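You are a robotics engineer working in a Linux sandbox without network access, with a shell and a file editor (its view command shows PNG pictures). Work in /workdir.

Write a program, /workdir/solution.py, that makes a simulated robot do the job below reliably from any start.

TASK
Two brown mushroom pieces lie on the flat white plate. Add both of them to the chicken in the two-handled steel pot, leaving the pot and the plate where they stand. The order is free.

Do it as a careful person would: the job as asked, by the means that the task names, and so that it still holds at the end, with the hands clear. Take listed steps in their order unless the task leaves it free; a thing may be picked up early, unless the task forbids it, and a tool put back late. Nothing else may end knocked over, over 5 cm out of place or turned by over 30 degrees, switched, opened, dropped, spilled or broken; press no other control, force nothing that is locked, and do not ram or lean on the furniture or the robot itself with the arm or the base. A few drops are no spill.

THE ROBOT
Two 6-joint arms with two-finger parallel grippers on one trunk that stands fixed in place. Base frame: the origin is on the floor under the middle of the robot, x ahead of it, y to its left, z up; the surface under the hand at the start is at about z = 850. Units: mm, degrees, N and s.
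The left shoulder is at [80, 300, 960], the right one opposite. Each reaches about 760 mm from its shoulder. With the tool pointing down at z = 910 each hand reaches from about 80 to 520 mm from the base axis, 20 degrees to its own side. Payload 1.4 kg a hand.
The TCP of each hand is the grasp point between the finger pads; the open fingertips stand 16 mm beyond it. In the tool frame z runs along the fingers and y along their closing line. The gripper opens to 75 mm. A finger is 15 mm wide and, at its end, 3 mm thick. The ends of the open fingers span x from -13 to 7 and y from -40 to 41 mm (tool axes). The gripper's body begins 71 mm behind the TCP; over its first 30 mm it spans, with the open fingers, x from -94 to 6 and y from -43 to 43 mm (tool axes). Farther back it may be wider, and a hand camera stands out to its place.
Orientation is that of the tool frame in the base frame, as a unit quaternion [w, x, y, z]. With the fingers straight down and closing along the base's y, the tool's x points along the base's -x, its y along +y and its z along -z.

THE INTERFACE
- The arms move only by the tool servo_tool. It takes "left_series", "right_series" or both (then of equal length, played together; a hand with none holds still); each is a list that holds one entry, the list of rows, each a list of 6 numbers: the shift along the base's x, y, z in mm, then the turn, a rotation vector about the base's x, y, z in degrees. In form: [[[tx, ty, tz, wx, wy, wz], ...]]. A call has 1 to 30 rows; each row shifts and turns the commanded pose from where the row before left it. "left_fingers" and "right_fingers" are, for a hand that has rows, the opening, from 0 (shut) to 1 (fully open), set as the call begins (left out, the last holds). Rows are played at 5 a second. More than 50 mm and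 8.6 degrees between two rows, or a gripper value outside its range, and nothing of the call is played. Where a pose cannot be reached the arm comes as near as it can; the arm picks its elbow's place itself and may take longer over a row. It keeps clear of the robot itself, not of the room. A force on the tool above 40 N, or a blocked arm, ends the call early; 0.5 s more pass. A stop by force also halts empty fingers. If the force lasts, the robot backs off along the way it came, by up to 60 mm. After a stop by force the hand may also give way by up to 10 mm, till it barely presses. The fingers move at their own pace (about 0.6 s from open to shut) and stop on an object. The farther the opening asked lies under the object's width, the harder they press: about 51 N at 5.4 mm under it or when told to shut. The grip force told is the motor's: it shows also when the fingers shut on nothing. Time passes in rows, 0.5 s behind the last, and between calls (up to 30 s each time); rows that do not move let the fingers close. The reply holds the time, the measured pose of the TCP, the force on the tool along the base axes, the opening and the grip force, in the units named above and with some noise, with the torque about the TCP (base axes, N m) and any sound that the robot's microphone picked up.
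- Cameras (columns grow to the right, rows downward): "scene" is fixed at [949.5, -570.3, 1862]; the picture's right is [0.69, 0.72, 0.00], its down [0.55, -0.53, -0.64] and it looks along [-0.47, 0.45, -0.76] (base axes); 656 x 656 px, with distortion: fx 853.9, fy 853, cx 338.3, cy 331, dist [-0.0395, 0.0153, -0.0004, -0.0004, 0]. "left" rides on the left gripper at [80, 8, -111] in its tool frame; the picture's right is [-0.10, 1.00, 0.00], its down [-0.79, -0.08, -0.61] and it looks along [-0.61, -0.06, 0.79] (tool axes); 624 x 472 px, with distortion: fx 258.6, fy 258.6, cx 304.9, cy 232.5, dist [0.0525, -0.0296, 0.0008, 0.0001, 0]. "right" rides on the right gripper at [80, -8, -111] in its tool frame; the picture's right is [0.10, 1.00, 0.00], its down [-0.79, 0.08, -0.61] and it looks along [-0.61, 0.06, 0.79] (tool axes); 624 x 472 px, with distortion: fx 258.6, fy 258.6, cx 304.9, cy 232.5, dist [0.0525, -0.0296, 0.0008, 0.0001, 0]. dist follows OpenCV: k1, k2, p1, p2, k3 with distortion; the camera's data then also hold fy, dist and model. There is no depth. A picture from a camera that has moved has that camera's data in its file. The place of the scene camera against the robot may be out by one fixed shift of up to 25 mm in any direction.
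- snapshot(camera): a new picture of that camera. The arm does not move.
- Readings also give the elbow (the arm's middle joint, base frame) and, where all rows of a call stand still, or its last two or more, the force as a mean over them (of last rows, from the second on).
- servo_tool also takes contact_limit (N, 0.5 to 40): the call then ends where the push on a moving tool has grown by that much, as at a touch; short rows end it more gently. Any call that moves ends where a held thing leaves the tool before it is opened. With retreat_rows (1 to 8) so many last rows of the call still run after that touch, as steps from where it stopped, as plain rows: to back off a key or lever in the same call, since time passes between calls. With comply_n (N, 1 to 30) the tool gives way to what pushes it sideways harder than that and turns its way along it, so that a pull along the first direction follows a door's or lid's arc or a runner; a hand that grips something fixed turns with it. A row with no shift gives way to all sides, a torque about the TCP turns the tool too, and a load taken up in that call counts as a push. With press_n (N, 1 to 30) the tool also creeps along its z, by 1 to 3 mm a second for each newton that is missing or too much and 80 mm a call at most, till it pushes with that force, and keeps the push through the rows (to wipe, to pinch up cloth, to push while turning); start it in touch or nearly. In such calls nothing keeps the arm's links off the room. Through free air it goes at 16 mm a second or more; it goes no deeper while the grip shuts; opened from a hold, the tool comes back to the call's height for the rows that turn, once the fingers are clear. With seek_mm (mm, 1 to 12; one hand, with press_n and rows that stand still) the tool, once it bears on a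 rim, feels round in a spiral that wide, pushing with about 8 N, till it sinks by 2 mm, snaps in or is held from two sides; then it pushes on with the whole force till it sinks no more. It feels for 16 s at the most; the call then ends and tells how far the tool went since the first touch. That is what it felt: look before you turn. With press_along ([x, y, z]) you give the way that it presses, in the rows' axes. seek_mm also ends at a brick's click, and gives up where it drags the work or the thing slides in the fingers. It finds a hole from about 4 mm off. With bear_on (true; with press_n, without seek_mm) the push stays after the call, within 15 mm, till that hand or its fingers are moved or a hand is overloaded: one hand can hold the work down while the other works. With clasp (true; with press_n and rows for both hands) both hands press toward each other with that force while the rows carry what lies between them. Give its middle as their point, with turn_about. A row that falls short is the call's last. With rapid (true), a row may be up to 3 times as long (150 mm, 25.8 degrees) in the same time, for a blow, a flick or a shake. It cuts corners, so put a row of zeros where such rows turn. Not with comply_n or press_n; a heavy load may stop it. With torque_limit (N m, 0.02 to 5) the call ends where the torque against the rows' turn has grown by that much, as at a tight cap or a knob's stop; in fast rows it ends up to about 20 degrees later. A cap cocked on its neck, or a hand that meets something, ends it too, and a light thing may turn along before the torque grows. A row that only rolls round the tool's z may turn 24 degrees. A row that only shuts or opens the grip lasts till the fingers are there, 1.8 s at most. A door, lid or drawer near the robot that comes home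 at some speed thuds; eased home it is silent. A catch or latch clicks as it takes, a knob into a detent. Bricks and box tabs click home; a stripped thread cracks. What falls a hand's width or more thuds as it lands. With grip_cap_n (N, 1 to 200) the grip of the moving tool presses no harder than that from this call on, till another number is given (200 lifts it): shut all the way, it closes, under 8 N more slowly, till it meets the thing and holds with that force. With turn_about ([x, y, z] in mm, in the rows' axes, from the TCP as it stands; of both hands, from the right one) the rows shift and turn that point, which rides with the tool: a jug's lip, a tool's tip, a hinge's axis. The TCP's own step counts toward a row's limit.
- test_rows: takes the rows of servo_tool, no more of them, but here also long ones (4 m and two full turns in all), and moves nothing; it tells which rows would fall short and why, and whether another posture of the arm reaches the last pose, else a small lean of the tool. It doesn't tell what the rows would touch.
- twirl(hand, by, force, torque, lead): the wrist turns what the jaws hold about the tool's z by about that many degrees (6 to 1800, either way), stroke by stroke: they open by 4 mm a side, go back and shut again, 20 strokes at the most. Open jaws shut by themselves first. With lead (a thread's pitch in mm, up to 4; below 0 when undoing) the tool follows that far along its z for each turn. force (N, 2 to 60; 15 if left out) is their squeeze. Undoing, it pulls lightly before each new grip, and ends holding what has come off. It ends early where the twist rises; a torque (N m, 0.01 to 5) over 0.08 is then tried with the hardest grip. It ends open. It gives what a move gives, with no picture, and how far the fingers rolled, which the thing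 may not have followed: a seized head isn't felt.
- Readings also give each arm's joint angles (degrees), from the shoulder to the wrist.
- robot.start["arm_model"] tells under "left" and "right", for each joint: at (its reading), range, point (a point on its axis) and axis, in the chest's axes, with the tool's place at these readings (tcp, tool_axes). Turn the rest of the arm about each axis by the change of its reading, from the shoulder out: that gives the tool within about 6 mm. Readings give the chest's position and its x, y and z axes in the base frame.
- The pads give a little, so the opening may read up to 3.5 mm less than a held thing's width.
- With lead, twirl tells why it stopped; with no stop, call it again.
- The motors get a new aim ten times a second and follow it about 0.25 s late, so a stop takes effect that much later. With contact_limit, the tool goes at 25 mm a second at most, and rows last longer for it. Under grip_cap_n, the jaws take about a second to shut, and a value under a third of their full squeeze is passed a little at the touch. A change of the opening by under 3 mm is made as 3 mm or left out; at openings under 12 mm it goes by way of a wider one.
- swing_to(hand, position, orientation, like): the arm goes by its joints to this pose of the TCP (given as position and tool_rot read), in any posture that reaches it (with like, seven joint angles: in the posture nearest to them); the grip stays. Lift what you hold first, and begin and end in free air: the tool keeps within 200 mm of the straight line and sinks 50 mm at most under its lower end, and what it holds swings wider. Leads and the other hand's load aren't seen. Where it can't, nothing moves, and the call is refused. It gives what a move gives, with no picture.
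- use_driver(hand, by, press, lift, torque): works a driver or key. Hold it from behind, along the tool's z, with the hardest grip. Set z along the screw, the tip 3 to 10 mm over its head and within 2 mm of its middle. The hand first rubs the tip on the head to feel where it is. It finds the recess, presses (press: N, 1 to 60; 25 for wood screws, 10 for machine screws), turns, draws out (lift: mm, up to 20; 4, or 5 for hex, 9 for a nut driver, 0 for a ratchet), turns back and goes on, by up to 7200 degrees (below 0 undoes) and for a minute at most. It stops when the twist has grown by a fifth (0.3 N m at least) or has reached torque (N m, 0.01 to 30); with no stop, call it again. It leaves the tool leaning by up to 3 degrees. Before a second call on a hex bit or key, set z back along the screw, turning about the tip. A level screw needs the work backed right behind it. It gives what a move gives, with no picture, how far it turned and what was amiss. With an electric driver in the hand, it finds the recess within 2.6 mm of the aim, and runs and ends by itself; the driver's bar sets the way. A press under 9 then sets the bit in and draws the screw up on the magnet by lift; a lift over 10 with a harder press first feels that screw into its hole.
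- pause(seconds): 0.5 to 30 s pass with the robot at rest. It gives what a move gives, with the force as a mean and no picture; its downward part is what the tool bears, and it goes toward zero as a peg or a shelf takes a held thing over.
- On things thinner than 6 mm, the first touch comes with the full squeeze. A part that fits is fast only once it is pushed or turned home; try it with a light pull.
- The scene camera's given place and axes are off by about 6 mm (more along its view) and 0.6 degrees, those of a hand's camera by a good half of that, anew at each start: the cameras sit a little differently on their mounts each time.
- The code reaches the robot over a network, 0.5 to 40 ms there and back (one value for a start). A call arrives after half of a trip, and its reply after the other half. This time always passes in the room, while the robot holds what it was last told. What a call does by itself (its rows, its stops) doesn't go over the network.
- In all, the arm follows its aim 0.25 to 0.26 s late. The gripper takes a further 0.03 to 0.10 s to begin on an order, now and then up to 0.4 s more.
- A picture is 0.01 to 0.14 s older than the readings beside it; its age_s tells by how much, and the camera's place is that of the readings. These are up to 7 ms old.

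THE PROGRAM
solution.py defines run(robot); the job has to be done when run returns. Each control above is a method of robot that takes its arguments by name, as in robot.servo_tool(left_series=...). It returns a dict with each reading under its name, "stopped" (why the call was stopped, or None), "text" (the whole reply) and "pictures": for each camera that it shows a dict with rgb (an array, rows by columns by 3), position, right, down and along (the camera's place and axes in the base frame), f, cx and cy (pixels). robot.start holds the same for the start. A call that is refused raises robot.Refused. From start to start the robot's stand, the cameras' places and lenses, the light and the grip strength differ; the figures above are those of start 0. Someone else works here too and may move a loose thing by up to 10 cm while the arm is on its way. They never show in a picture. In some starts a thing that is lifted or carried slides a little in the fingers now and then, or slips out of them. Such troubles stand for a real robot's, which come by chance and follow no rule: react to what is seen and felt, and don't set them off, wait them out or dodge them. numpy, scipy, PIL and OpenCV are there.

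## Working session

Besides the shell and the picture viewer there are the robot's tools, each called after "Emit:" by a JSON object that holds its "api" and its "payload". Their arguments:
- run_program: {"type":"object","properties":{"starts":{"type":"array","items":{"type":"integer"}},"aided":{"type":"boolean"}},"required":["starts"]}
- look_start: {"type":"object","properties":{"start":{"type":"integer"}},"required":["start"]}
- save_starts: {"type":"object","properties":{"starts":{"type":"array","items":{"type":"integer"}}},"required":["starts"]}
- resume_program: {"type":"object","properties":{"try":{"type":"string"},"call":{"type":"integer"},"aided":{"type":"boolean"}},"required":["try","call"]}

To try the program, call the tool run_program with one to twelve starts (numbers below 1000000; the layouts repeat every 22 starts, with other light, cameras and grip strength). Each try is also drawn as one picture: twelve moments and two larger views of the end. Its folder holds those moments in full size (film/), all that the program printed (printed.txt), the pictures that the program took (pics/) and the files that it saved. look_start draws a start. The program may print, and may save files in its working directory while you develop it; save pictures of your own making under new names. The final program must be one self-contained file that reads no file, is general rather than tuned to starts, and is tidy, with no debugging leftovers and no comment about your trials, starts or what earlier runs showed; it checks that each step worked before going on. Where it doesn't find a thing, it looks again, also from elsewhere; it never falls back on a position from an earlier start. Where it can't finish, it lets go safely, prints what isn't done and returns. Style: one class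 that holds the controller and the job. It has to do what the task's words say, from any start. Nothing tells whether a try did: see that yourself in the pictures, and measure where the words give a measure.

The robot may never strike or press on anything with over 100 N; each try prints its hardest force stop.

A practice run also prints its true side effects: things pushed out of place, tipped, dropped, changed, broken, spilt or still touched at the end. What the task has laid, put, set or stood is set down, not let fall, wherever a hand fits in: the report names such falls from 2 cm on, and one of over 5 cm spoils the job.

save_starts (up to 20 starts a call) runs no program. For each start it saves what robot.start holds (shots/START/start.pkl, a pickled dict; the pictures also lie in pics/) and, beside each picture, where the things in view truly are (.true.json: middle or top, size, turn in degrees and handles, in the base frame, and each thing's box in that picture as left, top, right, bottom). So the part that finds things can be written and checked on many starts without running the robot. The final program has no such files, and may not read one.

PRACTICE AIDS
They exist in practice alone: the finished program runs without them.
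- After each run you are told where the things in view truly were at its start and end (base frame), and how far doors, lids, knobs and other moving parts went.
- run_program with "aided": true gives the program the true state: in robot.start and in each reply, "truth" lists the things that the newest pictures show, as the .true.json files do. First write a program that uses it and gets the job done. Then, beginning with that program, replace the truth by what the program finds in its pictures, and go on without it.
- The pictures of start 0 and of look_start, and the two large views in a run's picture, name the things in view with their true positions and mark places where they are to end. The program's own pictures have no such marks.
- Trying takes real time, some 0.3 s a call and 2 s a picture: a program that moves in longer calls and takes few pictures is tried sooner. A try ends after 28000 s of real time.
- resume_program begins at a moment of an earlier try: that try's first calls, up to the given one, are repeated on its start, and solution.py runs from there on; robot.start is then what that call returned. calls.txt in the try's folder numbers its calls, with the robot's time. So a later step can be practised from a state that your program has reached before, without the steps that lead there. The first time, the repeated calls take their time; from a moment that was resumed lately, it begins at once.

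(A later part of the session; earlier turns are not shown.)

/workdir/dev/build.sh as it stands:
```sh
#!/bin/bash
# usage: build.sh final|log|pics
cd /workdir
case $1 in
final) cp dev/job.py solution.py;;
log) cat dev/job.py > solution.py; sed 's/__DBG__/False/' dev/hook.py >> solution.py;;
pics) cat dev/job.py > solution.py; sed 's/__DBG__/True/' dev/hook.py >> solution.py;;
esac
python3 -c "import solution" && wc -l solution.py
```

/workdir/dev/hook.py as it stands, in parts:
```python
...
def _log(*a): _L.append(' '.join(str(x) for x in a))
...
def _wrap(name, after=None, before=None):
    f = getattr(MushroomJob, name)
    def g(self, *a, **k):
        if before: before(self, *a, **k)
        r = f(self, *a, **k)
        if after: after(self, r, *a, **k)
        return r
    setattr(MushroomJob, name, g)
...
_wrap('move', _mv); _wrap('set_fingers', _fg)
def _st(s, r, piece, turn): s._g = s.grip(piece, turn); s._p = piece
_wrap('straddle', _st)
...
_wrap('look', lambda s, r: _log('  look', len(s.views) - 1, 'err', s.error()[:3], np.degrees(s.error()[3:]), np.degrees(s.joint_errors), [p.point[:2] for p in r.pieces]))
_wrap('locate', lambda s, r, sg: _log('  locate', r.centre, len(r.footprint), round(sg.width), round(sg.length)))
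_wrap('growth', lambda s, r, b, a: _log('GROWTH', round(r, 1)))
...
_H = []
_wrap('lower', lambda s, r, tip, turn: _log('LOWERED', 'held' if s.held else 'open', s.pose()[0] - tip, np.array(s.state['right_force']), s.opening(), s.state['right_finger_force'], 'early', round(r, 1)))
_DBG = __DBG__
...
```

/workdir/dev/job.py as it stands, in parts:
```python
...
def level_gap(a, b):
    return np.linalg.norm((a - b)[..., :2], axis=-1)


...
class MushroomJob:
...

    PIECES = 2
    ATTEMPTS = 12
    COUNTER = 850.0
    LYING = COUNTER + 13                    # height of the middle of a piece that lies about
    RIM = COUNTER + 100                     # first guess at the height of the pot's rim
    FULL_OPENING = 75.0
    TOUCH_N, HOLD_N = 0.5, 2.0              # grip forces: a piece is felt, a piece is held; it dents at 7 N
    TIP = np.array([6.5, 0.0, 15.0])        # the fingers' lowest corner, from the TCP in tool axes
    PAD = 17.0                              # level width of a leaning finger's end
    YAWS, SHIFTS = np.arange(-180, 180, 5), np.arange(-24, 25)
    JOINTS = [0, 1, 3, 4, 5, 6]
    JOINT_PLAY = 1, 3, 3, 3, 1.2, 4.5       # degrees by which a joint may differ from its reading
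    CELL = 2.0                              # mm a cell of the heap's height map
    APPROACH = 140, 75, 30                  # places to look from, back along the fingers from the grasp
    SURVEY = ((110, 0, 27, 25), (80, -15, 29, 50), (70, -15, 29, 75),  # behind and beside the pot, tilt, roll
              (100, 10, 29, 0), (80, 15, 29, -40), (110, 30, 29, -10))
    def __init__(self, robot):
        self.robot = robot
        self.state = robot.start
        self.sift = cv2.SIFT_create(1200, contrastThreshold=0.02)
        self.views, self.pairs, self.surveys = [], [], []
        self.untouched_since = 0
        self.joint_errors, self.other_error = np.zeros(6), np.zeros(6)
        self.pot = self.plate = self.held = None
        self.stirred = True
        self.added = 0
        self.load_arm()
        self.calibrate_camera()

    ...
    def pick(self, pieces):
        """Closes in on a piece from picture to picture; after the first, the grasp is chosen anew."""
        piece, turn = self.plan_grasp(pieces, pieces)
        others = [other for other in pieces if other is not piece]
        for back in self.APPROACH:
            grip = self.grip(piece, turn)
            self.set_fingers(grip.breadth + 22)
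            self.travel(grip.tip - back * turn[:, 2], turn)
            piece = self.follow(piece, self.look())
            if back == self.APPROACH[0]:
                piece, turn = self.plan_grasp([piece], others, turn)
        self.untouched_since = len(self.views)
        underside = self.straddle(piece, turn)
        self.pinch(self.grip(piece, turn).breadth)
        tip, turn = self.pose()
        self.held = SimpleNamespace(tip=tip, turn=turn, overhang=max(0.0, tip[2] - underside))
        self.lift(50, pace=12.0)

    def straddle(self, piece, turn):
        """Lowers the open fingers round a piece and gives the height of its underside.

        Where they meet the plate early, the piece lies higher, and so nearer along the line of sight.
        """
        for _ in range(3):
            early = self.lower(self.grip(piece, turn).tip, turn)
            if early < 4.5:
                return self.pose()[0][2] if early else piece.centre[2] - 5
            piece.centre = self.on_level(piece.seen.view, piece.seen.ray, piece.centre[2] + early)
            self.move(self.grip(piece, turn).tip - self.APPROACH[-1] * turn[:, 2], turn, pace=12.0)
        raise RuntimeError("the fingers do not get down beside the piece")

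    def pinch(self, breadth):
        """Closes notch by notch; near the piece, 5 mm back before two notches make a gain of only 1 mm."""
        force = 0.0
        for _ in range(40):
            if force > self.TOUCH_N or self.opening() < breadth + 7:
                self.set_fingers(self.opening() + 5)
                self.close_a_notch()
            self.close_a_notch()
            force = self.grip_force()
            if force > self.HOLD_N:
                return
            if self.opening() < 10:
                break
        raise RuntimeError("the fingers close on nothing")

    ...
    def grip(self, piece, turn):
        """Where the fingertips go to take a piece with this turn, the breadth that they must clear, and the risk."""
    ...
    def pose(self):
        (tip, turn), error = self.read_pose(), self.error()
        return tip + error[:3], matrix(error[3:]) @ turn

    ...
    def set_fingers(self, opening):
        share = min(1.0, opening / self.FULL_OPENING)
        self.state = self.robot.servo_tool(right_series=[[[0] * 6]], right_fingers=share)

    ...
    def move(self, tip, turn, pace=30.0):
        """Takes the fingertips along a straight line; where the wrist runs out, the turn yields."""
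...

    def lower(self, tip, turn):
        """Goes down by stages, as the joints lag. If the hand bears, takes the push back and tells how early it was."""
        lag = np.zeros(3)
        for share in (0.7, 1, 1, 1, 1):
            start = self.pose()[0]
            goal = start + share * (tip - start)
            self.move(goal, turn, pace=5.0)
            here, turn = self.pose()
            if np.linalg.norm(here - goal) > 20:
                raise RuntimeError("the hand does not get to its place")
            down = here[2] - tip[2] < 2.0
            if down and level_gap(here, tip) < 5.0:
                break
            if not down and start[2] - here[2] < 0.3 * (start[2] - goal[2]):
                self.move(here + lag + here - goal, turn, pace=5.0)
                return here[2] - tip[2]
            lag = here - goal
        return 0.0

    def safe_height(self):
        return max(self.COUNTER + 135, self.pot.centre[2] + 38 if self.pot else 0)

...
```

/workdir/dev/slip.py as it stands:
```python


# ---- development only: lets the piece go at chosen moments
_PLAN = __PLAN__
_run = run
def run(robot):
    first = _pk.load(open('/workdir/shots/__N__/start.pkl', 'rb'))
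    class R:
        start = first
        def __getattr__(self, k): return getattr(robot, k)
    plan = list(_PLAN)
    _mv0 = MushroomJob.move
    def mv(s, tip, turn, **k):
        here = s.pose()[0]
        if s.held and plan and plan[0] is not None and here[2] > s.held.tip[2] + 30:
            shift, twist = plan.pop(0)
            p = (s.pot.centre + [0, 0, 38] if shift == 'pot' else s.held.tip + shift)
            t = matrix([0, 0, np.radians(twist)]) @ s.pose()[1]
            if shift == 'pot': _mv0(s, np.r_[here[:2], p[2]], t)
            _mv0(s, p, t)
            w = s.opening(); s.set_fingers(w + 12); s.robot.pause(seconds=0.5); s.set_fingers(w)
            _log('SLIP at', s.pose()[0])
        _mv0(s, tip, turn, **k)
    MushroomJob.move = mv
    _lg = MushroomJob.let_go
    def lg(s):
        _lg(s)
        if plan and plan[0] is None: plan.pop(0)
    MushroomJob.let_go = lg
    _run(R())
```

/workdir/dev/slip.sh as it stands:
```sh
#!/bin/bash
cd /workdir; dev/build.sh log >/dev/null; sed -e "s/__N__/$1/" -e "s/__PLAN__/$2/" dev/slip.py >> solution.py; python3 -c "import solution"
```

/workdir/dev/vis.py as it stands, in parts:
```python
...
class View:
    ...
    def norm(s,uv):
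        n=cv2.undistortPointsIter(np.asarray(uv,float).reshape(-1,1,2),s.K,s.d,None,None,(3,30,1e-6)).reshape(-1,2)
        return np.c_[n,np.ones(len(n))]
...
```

View /workdir/runs/039_start43/film.png

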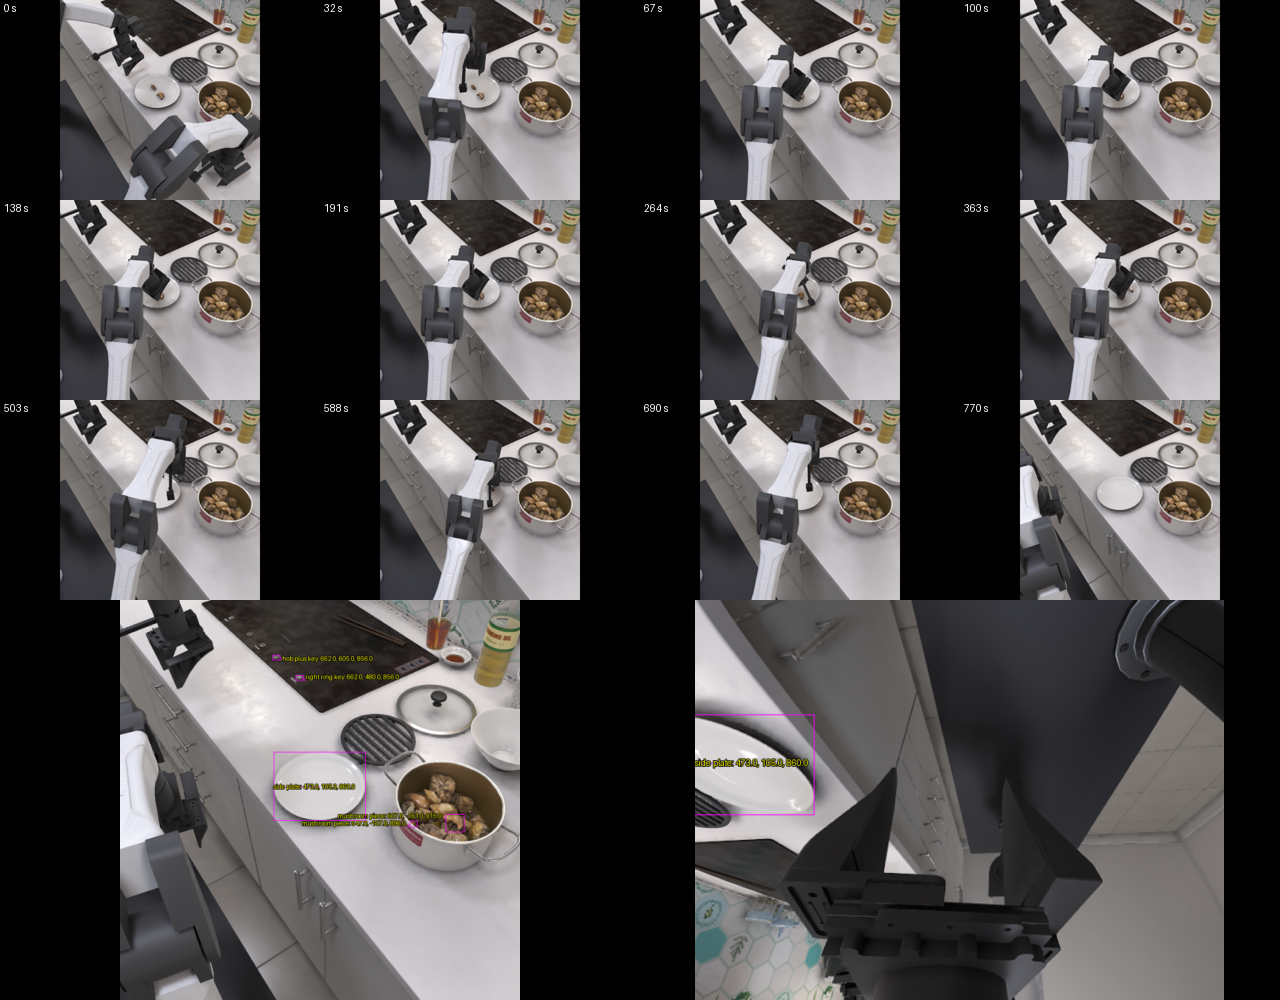

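```bash
cd /workdir && grep -n -E 'move|LOWERED' runs/039_start43/log.txt | awk -F: '$1>28 && $1<62' | cut -c1-150 | sed 's/ w [0-9. ]*$//'; echo; n=$(grep -n 'early 6.2' runs/039_start43/log.txt | cut -d: -f1); sed -n "$((n-8)),$((n+14))p" runs/039_start43/log.txt | grep -E 'move|LOWERED' | cut -c1-150 | sed 's/ w [0-9. ]*$//'; grep -h '^LOWERED open' runs/02[2-4]*/log.txt runs/035*/log.txt | awk '{print $NF}' | sort -n | uniq -c | tr '\n' ' '
```

```text
29:  t40.3 move [431.3  79.6 925.9] [10. 30.  0.] miss [-2.8  0.2  1.8] [-0.6 -0.  -0.2] F [-1.5 -1.7  0.2]
33:  t42.9 move [454.1  83.8 886.6] [10. 30.  0.] miss [-1.4 -2.1 -3.9] [-0.6  0.2  0.1] F [-5.3 -4.9 -1.7]
36:  t45.2 move [464.1  85.5 865.7] [10. 30.  0.] miss [1.7 2.4 1.4] [ 0.4 -0.4  0. ] F [0.7 0.8 0.3]
37:  t46.7 move [468.8  87.1 859.1] [ 9.8 30.5  0.3] miss [1.9 0.8 7. ] [ 0.5 -0.4  0. ] F [0.8 0.3 0.9]
38:  t48.3 move [474.4  91.  874.5] [ 9.6 31.   0.8] miss [-1.1 -0.6 -5.3] [-0.1  0.1 -0. ] F [-7.2 -7.5 -1.4]
39:LOWERED open [ 4.4  3.4 10. ] [-7.2 -7.5 -1.4] 52.0 0.1 early 7.0
40:  t50.2 move [441.   82.  892.1] [10. 30.  0.] miss [  2.4  -1.6 -11.8] [-0.6  1.2  0.4] F [5.5 5.5 1.1]
41:  t52.0 move [452.1  83.4 870.3] [10. 30.  0.] miss [-2.3  1.3  7.2] [ 0.6 -0.1  0.1] F [2.4 3.2 1.9]
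42:  t53.5 move [447.4  86.  884.7] [ 9.8 30.2  0.6] miss [-0.6 -2.1 -7.2] [-0.6  0.4  0.2] F [-0.5 -1.7 -1.5]
43:LOWERED open [-9.  -0.8 11.3] [-0.5 -1.7 -1.5] 52.0 0.1 early 11.4
44:  t55.3 move [422.9  77.9 903.5] [10. 30.  0.] miss [3.2 1.9 0.6] [ 0.  -0.3 -0.2] F [5.1 4.9 0.8]
45:  t57.4 move [434.2  80.2 885.5] [10. 30.  0.] miss [-3.3  0.4 13. ] [ 0.6 -0.8 -0.4] F [-1.8 -1.3  0. ]
46:  t59.6 move [437.7  80.5 877.5] [ 9.3 30.9  0.5] miss [1.4 0.9 2.1] [ 0.2 -0.4 -0.2] F [0.  0.9 2.4]
47:  t60.9 move [437.7  80.5 877.5] [ 9.  31.3  0.6] miss [-0.6 -1.5 -5.5] [-0.4  0.4  0. ] F [0.2 1.6 1.8]
48:LOWERED open [-0.6 -1.5 -5.5] [0.2 1.6 1.8] 52.0 0.0 early 0.0

  t448.2 move [516.9  77.6 883.4] [55. 34.  0.] miss [-0.3  0.6  1.4] [-0.2  0.   0.1] F [-6.5 -6.4 -0.9]
  t450.8 move [525.   90.1 866.7] [55. 34.  0.] miss [2.7 0.4 1.1] [ 0.1 -0.1 -0.2] F [-1.4 -1.4  0.7]
  t452.6 move [528.7  95.4 859.1] [54.8 34.2  0. ] miss [-1.3 -2.5  6.2] [-0.  -0.   0.2] F [-4.7 -3.8  1.6]
  t454.1 move [528.8  90.7 872.6] [54.9 34.2 -0. ] miss [ 0.7  1.2 -5.2] [-0.1 -0.  -0.2] F [-3.8 -3.1  1.1]
LOWERED open [ 0.8 -3.4  8.3] [-3.8 -3.1  1.1] 45.1 0.1 early 6.2
  t455.9 move [513.1  73.1 890.1] [55. 34.  0.] miss [ -1.8   2.6 -20.8] [-0.7  0.9 -0.2] F [ 1.   0.8 -1.5]
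  t457.6 move [519.3  83.5 866.5] [55. 34.  0.] miss [ 0.  -0.8 17. ] [ 0.5 -0.8 -0.2] F [-6.6 -5.5 -0.9]
  t459.6 move [519.3  81.9 900.5] [55.  34.9 -0.4] miss [1.  0.9 0.9] [ 0.2 -0.1  0.1] F [-6.1 -3.3 -0.9]
LOWERED open [-2.4 -4.1 36.1] [-6.1 -3.3 -0.9] 45.1 0.1 early 18.2
  t461.6 move [494.9  45.5 908.4] [55. 34.  0.] miss [ -2.9  -2.5 -13.8] [-1.3  1.   0. ] F [4.8 4.1 0.4]
  t463.5 move [500.8  54.4 886.8] [55. 34.  0.] miss [-0.1 -1.5 12.1] [ 0.5 -0.8  0.3] F [-4.5 -4.1 -0.5]
  t465.3 move [500.5  51.4 911.1] [55.6 34.9 -0.4] miss [ 1.7  0.9 -5.6] [ 0.2 -0.  -0.1] F [-9.1 -6.2 -1.9]
LOWERED open [-2.3 -7.  22. ] [-9.1 -6.2 -1.9] 45.1 0.1 early 15.5
  t467.2 move [479.5  22.  923.8] [55. 34.  0.] miss [-1.1  1.5 -5.7] [-0.2  0.8 -0.2] F [6.1 3.3 1.3]
  t469.4 move [ 478.5   23.6 1001. ] [54.5 33.4  0.5] miss [ 0.5 -0.5 10.5] [ 0.7 -1.1 -0.1] F [-5.2 -3.3 -3.4]
  t472.1 move [ 419.7   63.9 1011. ] [45.3 27.   0. ] miss [ 3.   0.8 -2.7] [ 0.6 -0.7  0.1] F [-1.4 -0.2 -0.5]
     61 0.0       2 2.1       1 2.3       1 2.5       3 2.6 
```

```bash
cd /workdir && cp dev/job.py dev/job_v7.py && python3 - <<'EOF'
p='dev/job.py'; s=open(p).read()
s=s.replace('''        underside = self.straddle(piece, turn)
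        self.pinch(self.grip(piece, turn).breadth)
        tip, turn = self.pose()
        self.held = SimpleNamespace(tip=tip, turn=turn, overhang=max(0.0, tip[2] - underside))
''','''        grip = self.grip(piece, turn)
        self.straddle(grip, turn)
        self.pinch(grip.breadth)
        tip, turn = self.pose()
        self.held = SimpleNamespace(tip=tip, turn=turn, overhang=max(0.0, tip[2] - piece.centre[2] + 5))
''')
old=s[s.index('    def straddle(self'):s.index('    def pinch(self')]
new='''    def straddle(self, grip, turn):
        """Lowers the open fingers round a piece; if they stop early, once more, narrower and more firmly."""
        if self.lower(grip.tip, turn) > self.NEAR_ENOUGH:
            self.set_fingers(grip.breadth + 12)
            if self.lower(grip.tip, turn, shove=24.0) > self.NEAR_ENOUGH:
                raise RuntimeError("the fingers do not get down beside the piece")

'''
s=s.replace(old,new)
old=s[s.index('    def lower(self'):s.index('    def safe_height(self')]
new='''    def lower(self, tip, turn, shove=0.0):
        """Goes down by stages, as the joints lag and stick, and tells how far above the goal the hand has stopped.

        It is taken to bear on something once it leaves shove mm of command unanswered; that push is taken back.
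        """
        lag = np.zeros(3)
        for share in (0.7, 1, 1, 1, 1, 1):
            start = self.pose()[0]
            goal = start + share * (tip - start)
            self.move(goal, turn, pace=5.0)
            here, turn = self.pose()
            if np.linalg.norm(here - goal) > 25:
                raise RuntimeError("the hand does not get to its place")
            early = here[2] - tip[2]
            if early < 2.0 and level_gap(here, tip) < 5.0:
                break
            stuck = early >= 2.0 and start[2] - here[2] < 0.3 * (start[2] - goal[2])
            lag = here - goal + stuck * lag
            if stuck and (lag[2] > shove or early < self.NEAR_ENOUGH or not shove):
                self.move(here + lag, turn, pace=5.0)
                break
        return early

'''
s=s.replace(old,new)
s=s.replace('''    TIP = np.array''','''    NEAR_ENOUGH = 4.5                       # the fingertips may stop this far above their goal
    TIP = np.array''',1)
open(p,'w').write(s)
p='dev/hook.py'; s=open(p).read()
s=s.replace("def _st(s, r, piece, turn): s._g = s.grip(piece, turn); s._p = piece","def _st(s, r, grip, turn): s._g = grip")
s=s.replace("_wrap('lower', lambda s, r, tip, turn: _log(","_wrap('lower', lambda s, r, tip, turn, **k: _log(")
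s=s.replace("_wrap('locate', lambda s, r, sg: _log(","_wrap('locate', lambda s, r, sg: setattr(s, '_p', r) or _log(")
open(p,'w').write(s)
EOF
dev/slip.sh 43 "[([62,5,25],20),None,([58,-25,25],0)]"; sed -n '/def lower/,/return early/p' solution.py | head -30
```

```text
    def lower(self, tip, turn, shove=0.0):
        """Goes down by stages, as the joints lag and stick, and tells how far above the goal the hand has stopped.

        It is taken to bear on something once it leaves shove mm of command unanswered; that push is taken back.
        """
        lag = np.zeros(3)
        for share in (0.7, 1, 1, 1, 1, 1):
            start = self.pose()[0]
            goal = start + share * (tip - start)
            self.move(goal, turn, pace=5.0)
            here, turn = self.pose()
            if np.linalg.norm(here - goal) > 25:
                raise RuntimeError("the hand does not get to its place")
            early = here[2] - tip[2]
            if early < 2.0 and level_gap(here, tip) < 5.0:
                break
            stuck = early >= 2.0 and start[2] - here[2] < 0.3 * (start[2] - goal[2])
            lag = here - goal + stuck * lag
            if stuck and (lag[2] > shove or early < self.NEAR_ENOUGH or not shove):
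                self.move(here + lag, turn, pace=5.0)
                break
        return early
```

Emit:
{"api": "resume_program", "payload": {"try": "runs/035_start43", "call": 1}}

```text
start 43: the program ran to its end; ended at 511 s after 463 calls; force stops 0; side effects: none; picture: runs/040_start43/film.png
truly, at the start (base frame, mm): mushroom piece middle [471.0, 149.0, 863.0], turned -90.0 degrees; mushroom piece middle [468.0, 90.0, 862.0], turned -90.0 degrees; chicken piece middle [538.0, -167.0, 908.0], turned -98.0 degrees; side plate middle [470.0, 120.0, 860.0], turned -90.0 degrees; chicken piece middle [561.0, -141.0, 897.0], turned -84.0 degrees; chicken piece middle [597.0, -161.0, 890.0], turned -140.0 degrees; chicken piece middle [549.0, -104.0, 869.0], turned -114.0 degrees; ginger slice middle [588.0, -128.0, 889.0], turned -93.0 degrees; chicken piece middle [639.0, -200.0, 892.0], turned -156.0 degrees; chicken piece middle [575.0, -104.0, 896.0], turned -60.0 degrees; ginger slice middle [611.0, -138.0, 903.0], turned -1.0 degrees; chicken piece middle [592.0, -114.0, 869.0], turned -128.0 degrees; steel pot middle [610.0, -130.0, 901.0], turned -90.0 degrees; chicken piece middle [566.0, -76.0, 892.0], turned -133.0 degrees; chicken piece middle [640.0, -155.0, 880.0], turned -133.0 degrees; chicken piece middle [625.0, -120.0, 897.0], turned -18.0 degrees
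truly, at the end (base frame, mm): mushroom piece middle [580.0, -125.0, 909.0], turned -159.0 degrees; mushroom piece middle [601.0, -158.0, 915.0], turned -80.0 degrees; chicken piece middle [538.0, -167.0, 906.0], turned -95.0 degrees; chicken piece middle [561.0, -141.0, 897.0], turned -84.0 degrees; chicken piece middle [549.0, -104.0, 869.0], turned -114.0 degrees; chicken piece middle [566.0, -76.0, 892.0], turned -133.0 degrees; chicken piece middle [575.0, -103.0, 895.0], turned -60.0 degrees; chicken piece middle [573.0, -193.0, 904.0], turned -151.0 degrees; ginger slice middle [588.0, -128.0, 886.0], turned -95.0 degrees; chicken piece middle [595.0, -68.0, 896.0], turned -69.0 degrees; chicken piece middle [597.0, -162.0, 890.0], turned -140.0 degrees; chicken piece middle [592.0, -114.0, 869.0], turned -128.0 degrees; ginger slice middle [611.0, -138.0, 903.0], turned -1.0 degrees; steel pot middle [610.0, -130.0, 901.0], turned -90.0 degrees; chicken piece middle [615.0, -83.0, 910.0], turned -97.0 degrees; chicken piece middle [624.0, -120.0, 897.0], turned -18.0 degrees
truly, parts that move: right ring key slides from 0 (shut) to 2 (open) mm: -0 at the start, -0 to -0 on the way, -0 at the end; hob plus key slides from 0 (shut) to 2 (open) mm: -0 at the start, -0 to -0 on the way, -0 at the end; left food cupboard door turns from 0 (shut) to 108 (open) degrees: 0 at the start, 0 to 0 on the way, 0 at the end
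Setback: the piece has slipped out of the fingers
Setback: the piece has slipped out of the fingers
Both mushroom pieces are in the pot.
```

```bash
cd /workdir; grep -E '^(SLIP|PINCH|STOP|GROWTH|GRASP|LOWERED)' runs/040_start43/log.txt | cut -c1-100; dev/slip.sh 45 "[([30,-75,125],0),None,('pot',0)]"
```

```text
GRASP [475.6  89.9 861.1] [10. 30.  0.] area 556 risk 0.5 [-3.  -0.2 -2.5]
GRASP [473.   87.3 863.1] [10. 30.  0.] area 572 risk 0.2 [-4.  -0.3 -2.5]
LOWERED open [2.1 1.7 1.2] [-5.  -5.5 -1.1] 54.1 0.1 early 1.2
PINCH breadth 30.6 risk 0.1 w 28.9 f 2.3 off [4.5 3.1 0.4]
SLIP at [530.7  92.4 875.2]
STOP RuntimeError('the piece has slipped out of the fingers') | None
GRASP [528.5  91.3 863. ] [30. 34.  0.] area 705 risk 0.1 [-4.7 -1.8 -2.5]
GRASP [528.6  91.3 863.2] [30. 34.  0.] area 687 risk 0.1 [-4.5 -2.3 -2.5]
LOWERED open [5.2 4.8 6.2] [-3.7 -1.7  0.6] 53.7 0.1 early 5.4
LOWERED open [5.9 3.7 6. ] [-4.1 -3.  -0.1] 41.7 0.1 early 4.3
PINCH breadth 29.8 risk 0.1 w 29.1 f 2.4 off [5.  4.8 1. ]
LOWERED held [-0.9 -0.1 -0.1] [6.4 2.2 1.8] 29.1 1.9 early -0.1
GROWTH 19.5
GRASP [475.1 141.6 860.5] [80. 38.  0.] area 375 risk 0.6 [-0.3  2.1 -2.5]
GRASP [475.3 141.8 860.7] [80. 38.  0.] area 392 risk 0.5 [-0.3  3.1 -2.5]
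LOWERED open [ 0.4 -0.1 -1. ] [-0.9  0.1  1.1] 38.6 0.1 early -1.0
PINCH breadth 15.3 risk 0.8 w 12.2 f 2.2 off [ 0.3  0.5 -0.9]
SLIP at [526.3 102.6 871.1]
STOP RuntimeError('the piece has slipped out of the fingers') | None
GRASP [542.1 120.  863. ] [60. 42.  0.] area 458 risk 2.7 [ 1.1  6.3 -2.5]
GRASP [542.4 120.  864.6] [60. 42.  0.] area 421 risk 2.5 [-2.3 -2.2 -2.5]
LOWERED open [0.4 0.7 3.2] [-6.6 -6.2 -0.6] 44.5 0.1 early 2.6
PINCH breadth 20.9 risk 1.8 w 11.6 f 2.6 off [-1.   1.4  0.4]
LOWERED held [ 0.4 -0.6  0.3] [-0.1 -0.6  2.3] 11.6 2.8 early 0.3
GROWTH 16.5
```

Emit:
{"api": "resume_program", "payload": {"try": "runs/035_start45", "call": 1}}

```text
start 45: the program ran to its end; ended at 343 s after 290 calls; force stops 0; side effects: mushroom was dropped, not set down; mushroom piece was let fall 8 cm into its place; picture: runs/041_start45/film.png
truly, at the start (base frame, mm): mushroom piece middle [471.0, 99.0, 863.0], turned -90.0 degrees; pot top [610.0, -180.0, 854.0], turned -90.0 degrees; mushroom piece middle [468.0, 40.0, 862.0], turned -90.0 degrees; chicken piece middle [538.0, -217.0, 908.0], turned -98.0 degrees; chicken piece middle [573.0, -243.0, 904.0], turned -151.0 degrees; chicken piece middle [561.0, -191.0, 897.0], turned -84.0 degrees; chicken piece middle [535.0, -144.0, 892.0], turned -123.0 degrees; chicken piece middle [549.0, -154.0, 869.0], turned -114.0 degrees; chicken piece middle [597.0, -211.0, 890.0], turned -140.0 degrees; ginger slice middle [588.0, -178.0, 889.0], turned -93.0 degrees; chicken piece middle [575.0, -154.0, 896.0], turned -60.0 degrees; chicken piece middle [592.0, -164.0, 869.0], turned -128.0 degrees; side plate middle [470.0, 70.0, 860.0], turned -90.0 degrees; ginger slice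 middle [611.0, -188.0, 903.0], turned -1.0 degrees; chicken piece middle [566.0, -126.0, 892.0], turned -133.0 degrees; steel pot middle [610.0, -180.0, 901.0], turned -90.0 degrees
truly, at the end (base frame, mm): mushroom piece middle [584.0, -142.0, 913.0], turned -131.0 degrees; pot top [610.0, -180.0, 854.0], turned -90.0 degrees; mushroom piece middle [593.0, -206.0, 912.0], turned 148.0 degrees; side plate middle [470.0, 70.0, 860.0], turned -90.0 degrees; right ring key middle [662.0, 430.0, 856.0], slid to -0.0 (shut 0.0, open 2.0); hob plus key middle [662.0, 555.0, 856.0], slid to -0.0 (shut 0.0, open 2.0); chicken piece middle [535.0, -144.0, 892.0], turned -124.0 degrees; hob power key middle [662.0, 635.0, 856.0], slid to -0.0 (shut 0.0, open 2.0)
truly, parts that move: right ring key slides from 0 (shut) to 2 (open) mm: -0 at the start, -0 to -0 on the way, -0 at the end; hob plus key slides from 0 (shut) to 2 (open) mm: -0 at the start, -0 to -0 on the way, -0 at the end; hob power key slides from 0 (shut) to 2 (open) mm: -0 at the start, -0 to -0 on the way, -0 at the end
Setback: the piece has slipped out of the fingers
Setback: the piece has slipped out of the fingers
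Not done: 1 of 2 pieces seen to be in the pot; no other piece was found outside it.
```

```bash
cd /workdir && grep -E '^(SLIP|PINCH|STOP|GROWTH|GRASP|LOWERED)' runs/041_start45/log.txt | cut -c1-100; grep -A2 '^SLIP' runs/041_start45/log.txt | cut -c1-110
```

```text
GRASP [475.5  39.8 861.8] [10. 30.  0.] area 588 risk 0.4 [-4.  -0.4 -2.5]
GRASP [474.4  37.4 863.7] [10. 30.  0.] area 597 risk 0.2 [-4.  -0.2 -2.5]
LOWERED open [ 0.2 -0.5  0.5] [-4.5 -3.6  0.4] 54.0 0.0 early 0.5
PINCH breadth 30.7 risk 0.1 w 28.9 f 3.2 off [ 3.3  2.1 -0.1]
SLIP at [503.4 -36.2 988.6]
STOP RuntimeError('the piece has slipped out of the fingers') | None
GRASP [476.7  97.2 863. ] [80. 34. -0.] area 473 risk 0.1 [-1.4 -4.8 -2.5]
GRASP [477.7  98.  862.8] [80. 30. -0.] area 399 risk 0.2 [-0.8 -4.9 -2.5]
LOWERED open [ 0.7 -0.6  0.1] [-3.9 -3.5 -1. ] 35.6 0.0 early 0.1
PINCH breadth 13.1 risk 0.2 w 13.5 f 3.0 off [ 0.3  0.7 -0.1]
LOWERED held [ 0.8 -0.4  1.9] [5.4 0.2 1.2] 13.5 3.5 early 1.9
GROWTH 17.2
GRASP [ 474.1 -188.3  860.5] [-10.  46.   0.] area 578 risk 2.3 [-10.4   4.5  -2.5]
GRASP [ 474.1 -188.1  859.1] [-10.  46.   0.] area 578 risk 2.1 [-10.4   4.5  -2.5]
LOWERED open [0.8 0.3 1. ] [-4.1  0.3  1.5] 58.1 0.1 early 1.0
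PINCH breadth 27.9 risk 1.9 w 25.4 f 2.1 off [3.5 0.7 1.9]
SLIP at [ 613.6 -182.5 1001. ]
STOP RuntimeError('the piece has slipped out of the fingers') | None
SLIP at [503.4 -36.2 988.6]
  t111.7 fingers 27.4 -> 29.2 0.0 tip [ 473.9   36.4 1016.5]
  t112.5 fingers 27.2 -> 29.2 0.1 tip [ 473.9   36.4 1016.5]
--
SLIP at [ 613.6 -182.5 1001. ]
  t316.6 fingers 23.6 -> 22.4 0.0 tip [ 438.7 -179.2 1000.4]
STOP RuntimeError('the piece has slipped out of the fingers') | None
```

```bash
cd /workdir && python3 - <<'EOF'
p='dev/job.py'; s=open(p).read()
s=s.replace('''            self.held = None
            self.stirred |= level_gap(self.pose()[0], self.pot.centre) < self.pot.radius + 40
''','''            self.held, self.stirred = None, True
''')
s=s.replace("if stuck and (lag[2] > shove or early < self.NEAR_ENOUGH or not shove):","if stuck and (lag[2] > shove or early < self.NEAR_ENOUGH):")
open(p,'w').write(s)
EOF
dev/build.sh final; python3 -m pyflakes solution.py 2>&1 | head; grep -n -i -E 'open\(|pickle|start [0-9]|trial|debug|TODO' solution.py; grep -n '#' solution.py | cut -c1-140
```

```text
894 solution.py
python3.13: No module named pyflakes
51:    LYING = COUNTER + 13                    # height of the middle of a piece that lies about
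52:    RIM = COUNTER + 100                     # first guess at the height of the pot's rim
54:    TOUCH_N, HOLD_N = 0.5, 2.0              # grip forces: a piece is felt, a piece is held; it dents at 7 N
55:    NEAR_ENOUGH = 4.5                       # the fingertips may stop this far above their goal
56:    TIP = np.array([6.5, 0.0, 15.0])        # the fingers' lowest corner, from the TCP in tool axes
57:    PAD = 17.0                              # level width of a leaning finger's end
60:    JOINT_PLAY = 1, 3, 3, 3, 1.2, 4.5       # degrees by which a joint may differ from its reading
61:    CELL = 2.0                              # mm a cell of the heap's height map
62:    APPROACH = 140, 75, 30                  # places to look from, back along the fingers from the grasp
63:    SURVEY = ((110, 0, 27, 25), (80, -15, 29, 50), (70, -15, 29, 75),  # behind and beside the pot, tilt, roll
79:    # ---- the job
258:    # ---- planning
356:    # ---- arm model
400:    # ---- motion
529:    # ---- pictures
692:    # ---- the pot
796:    # ---- the pieces
```

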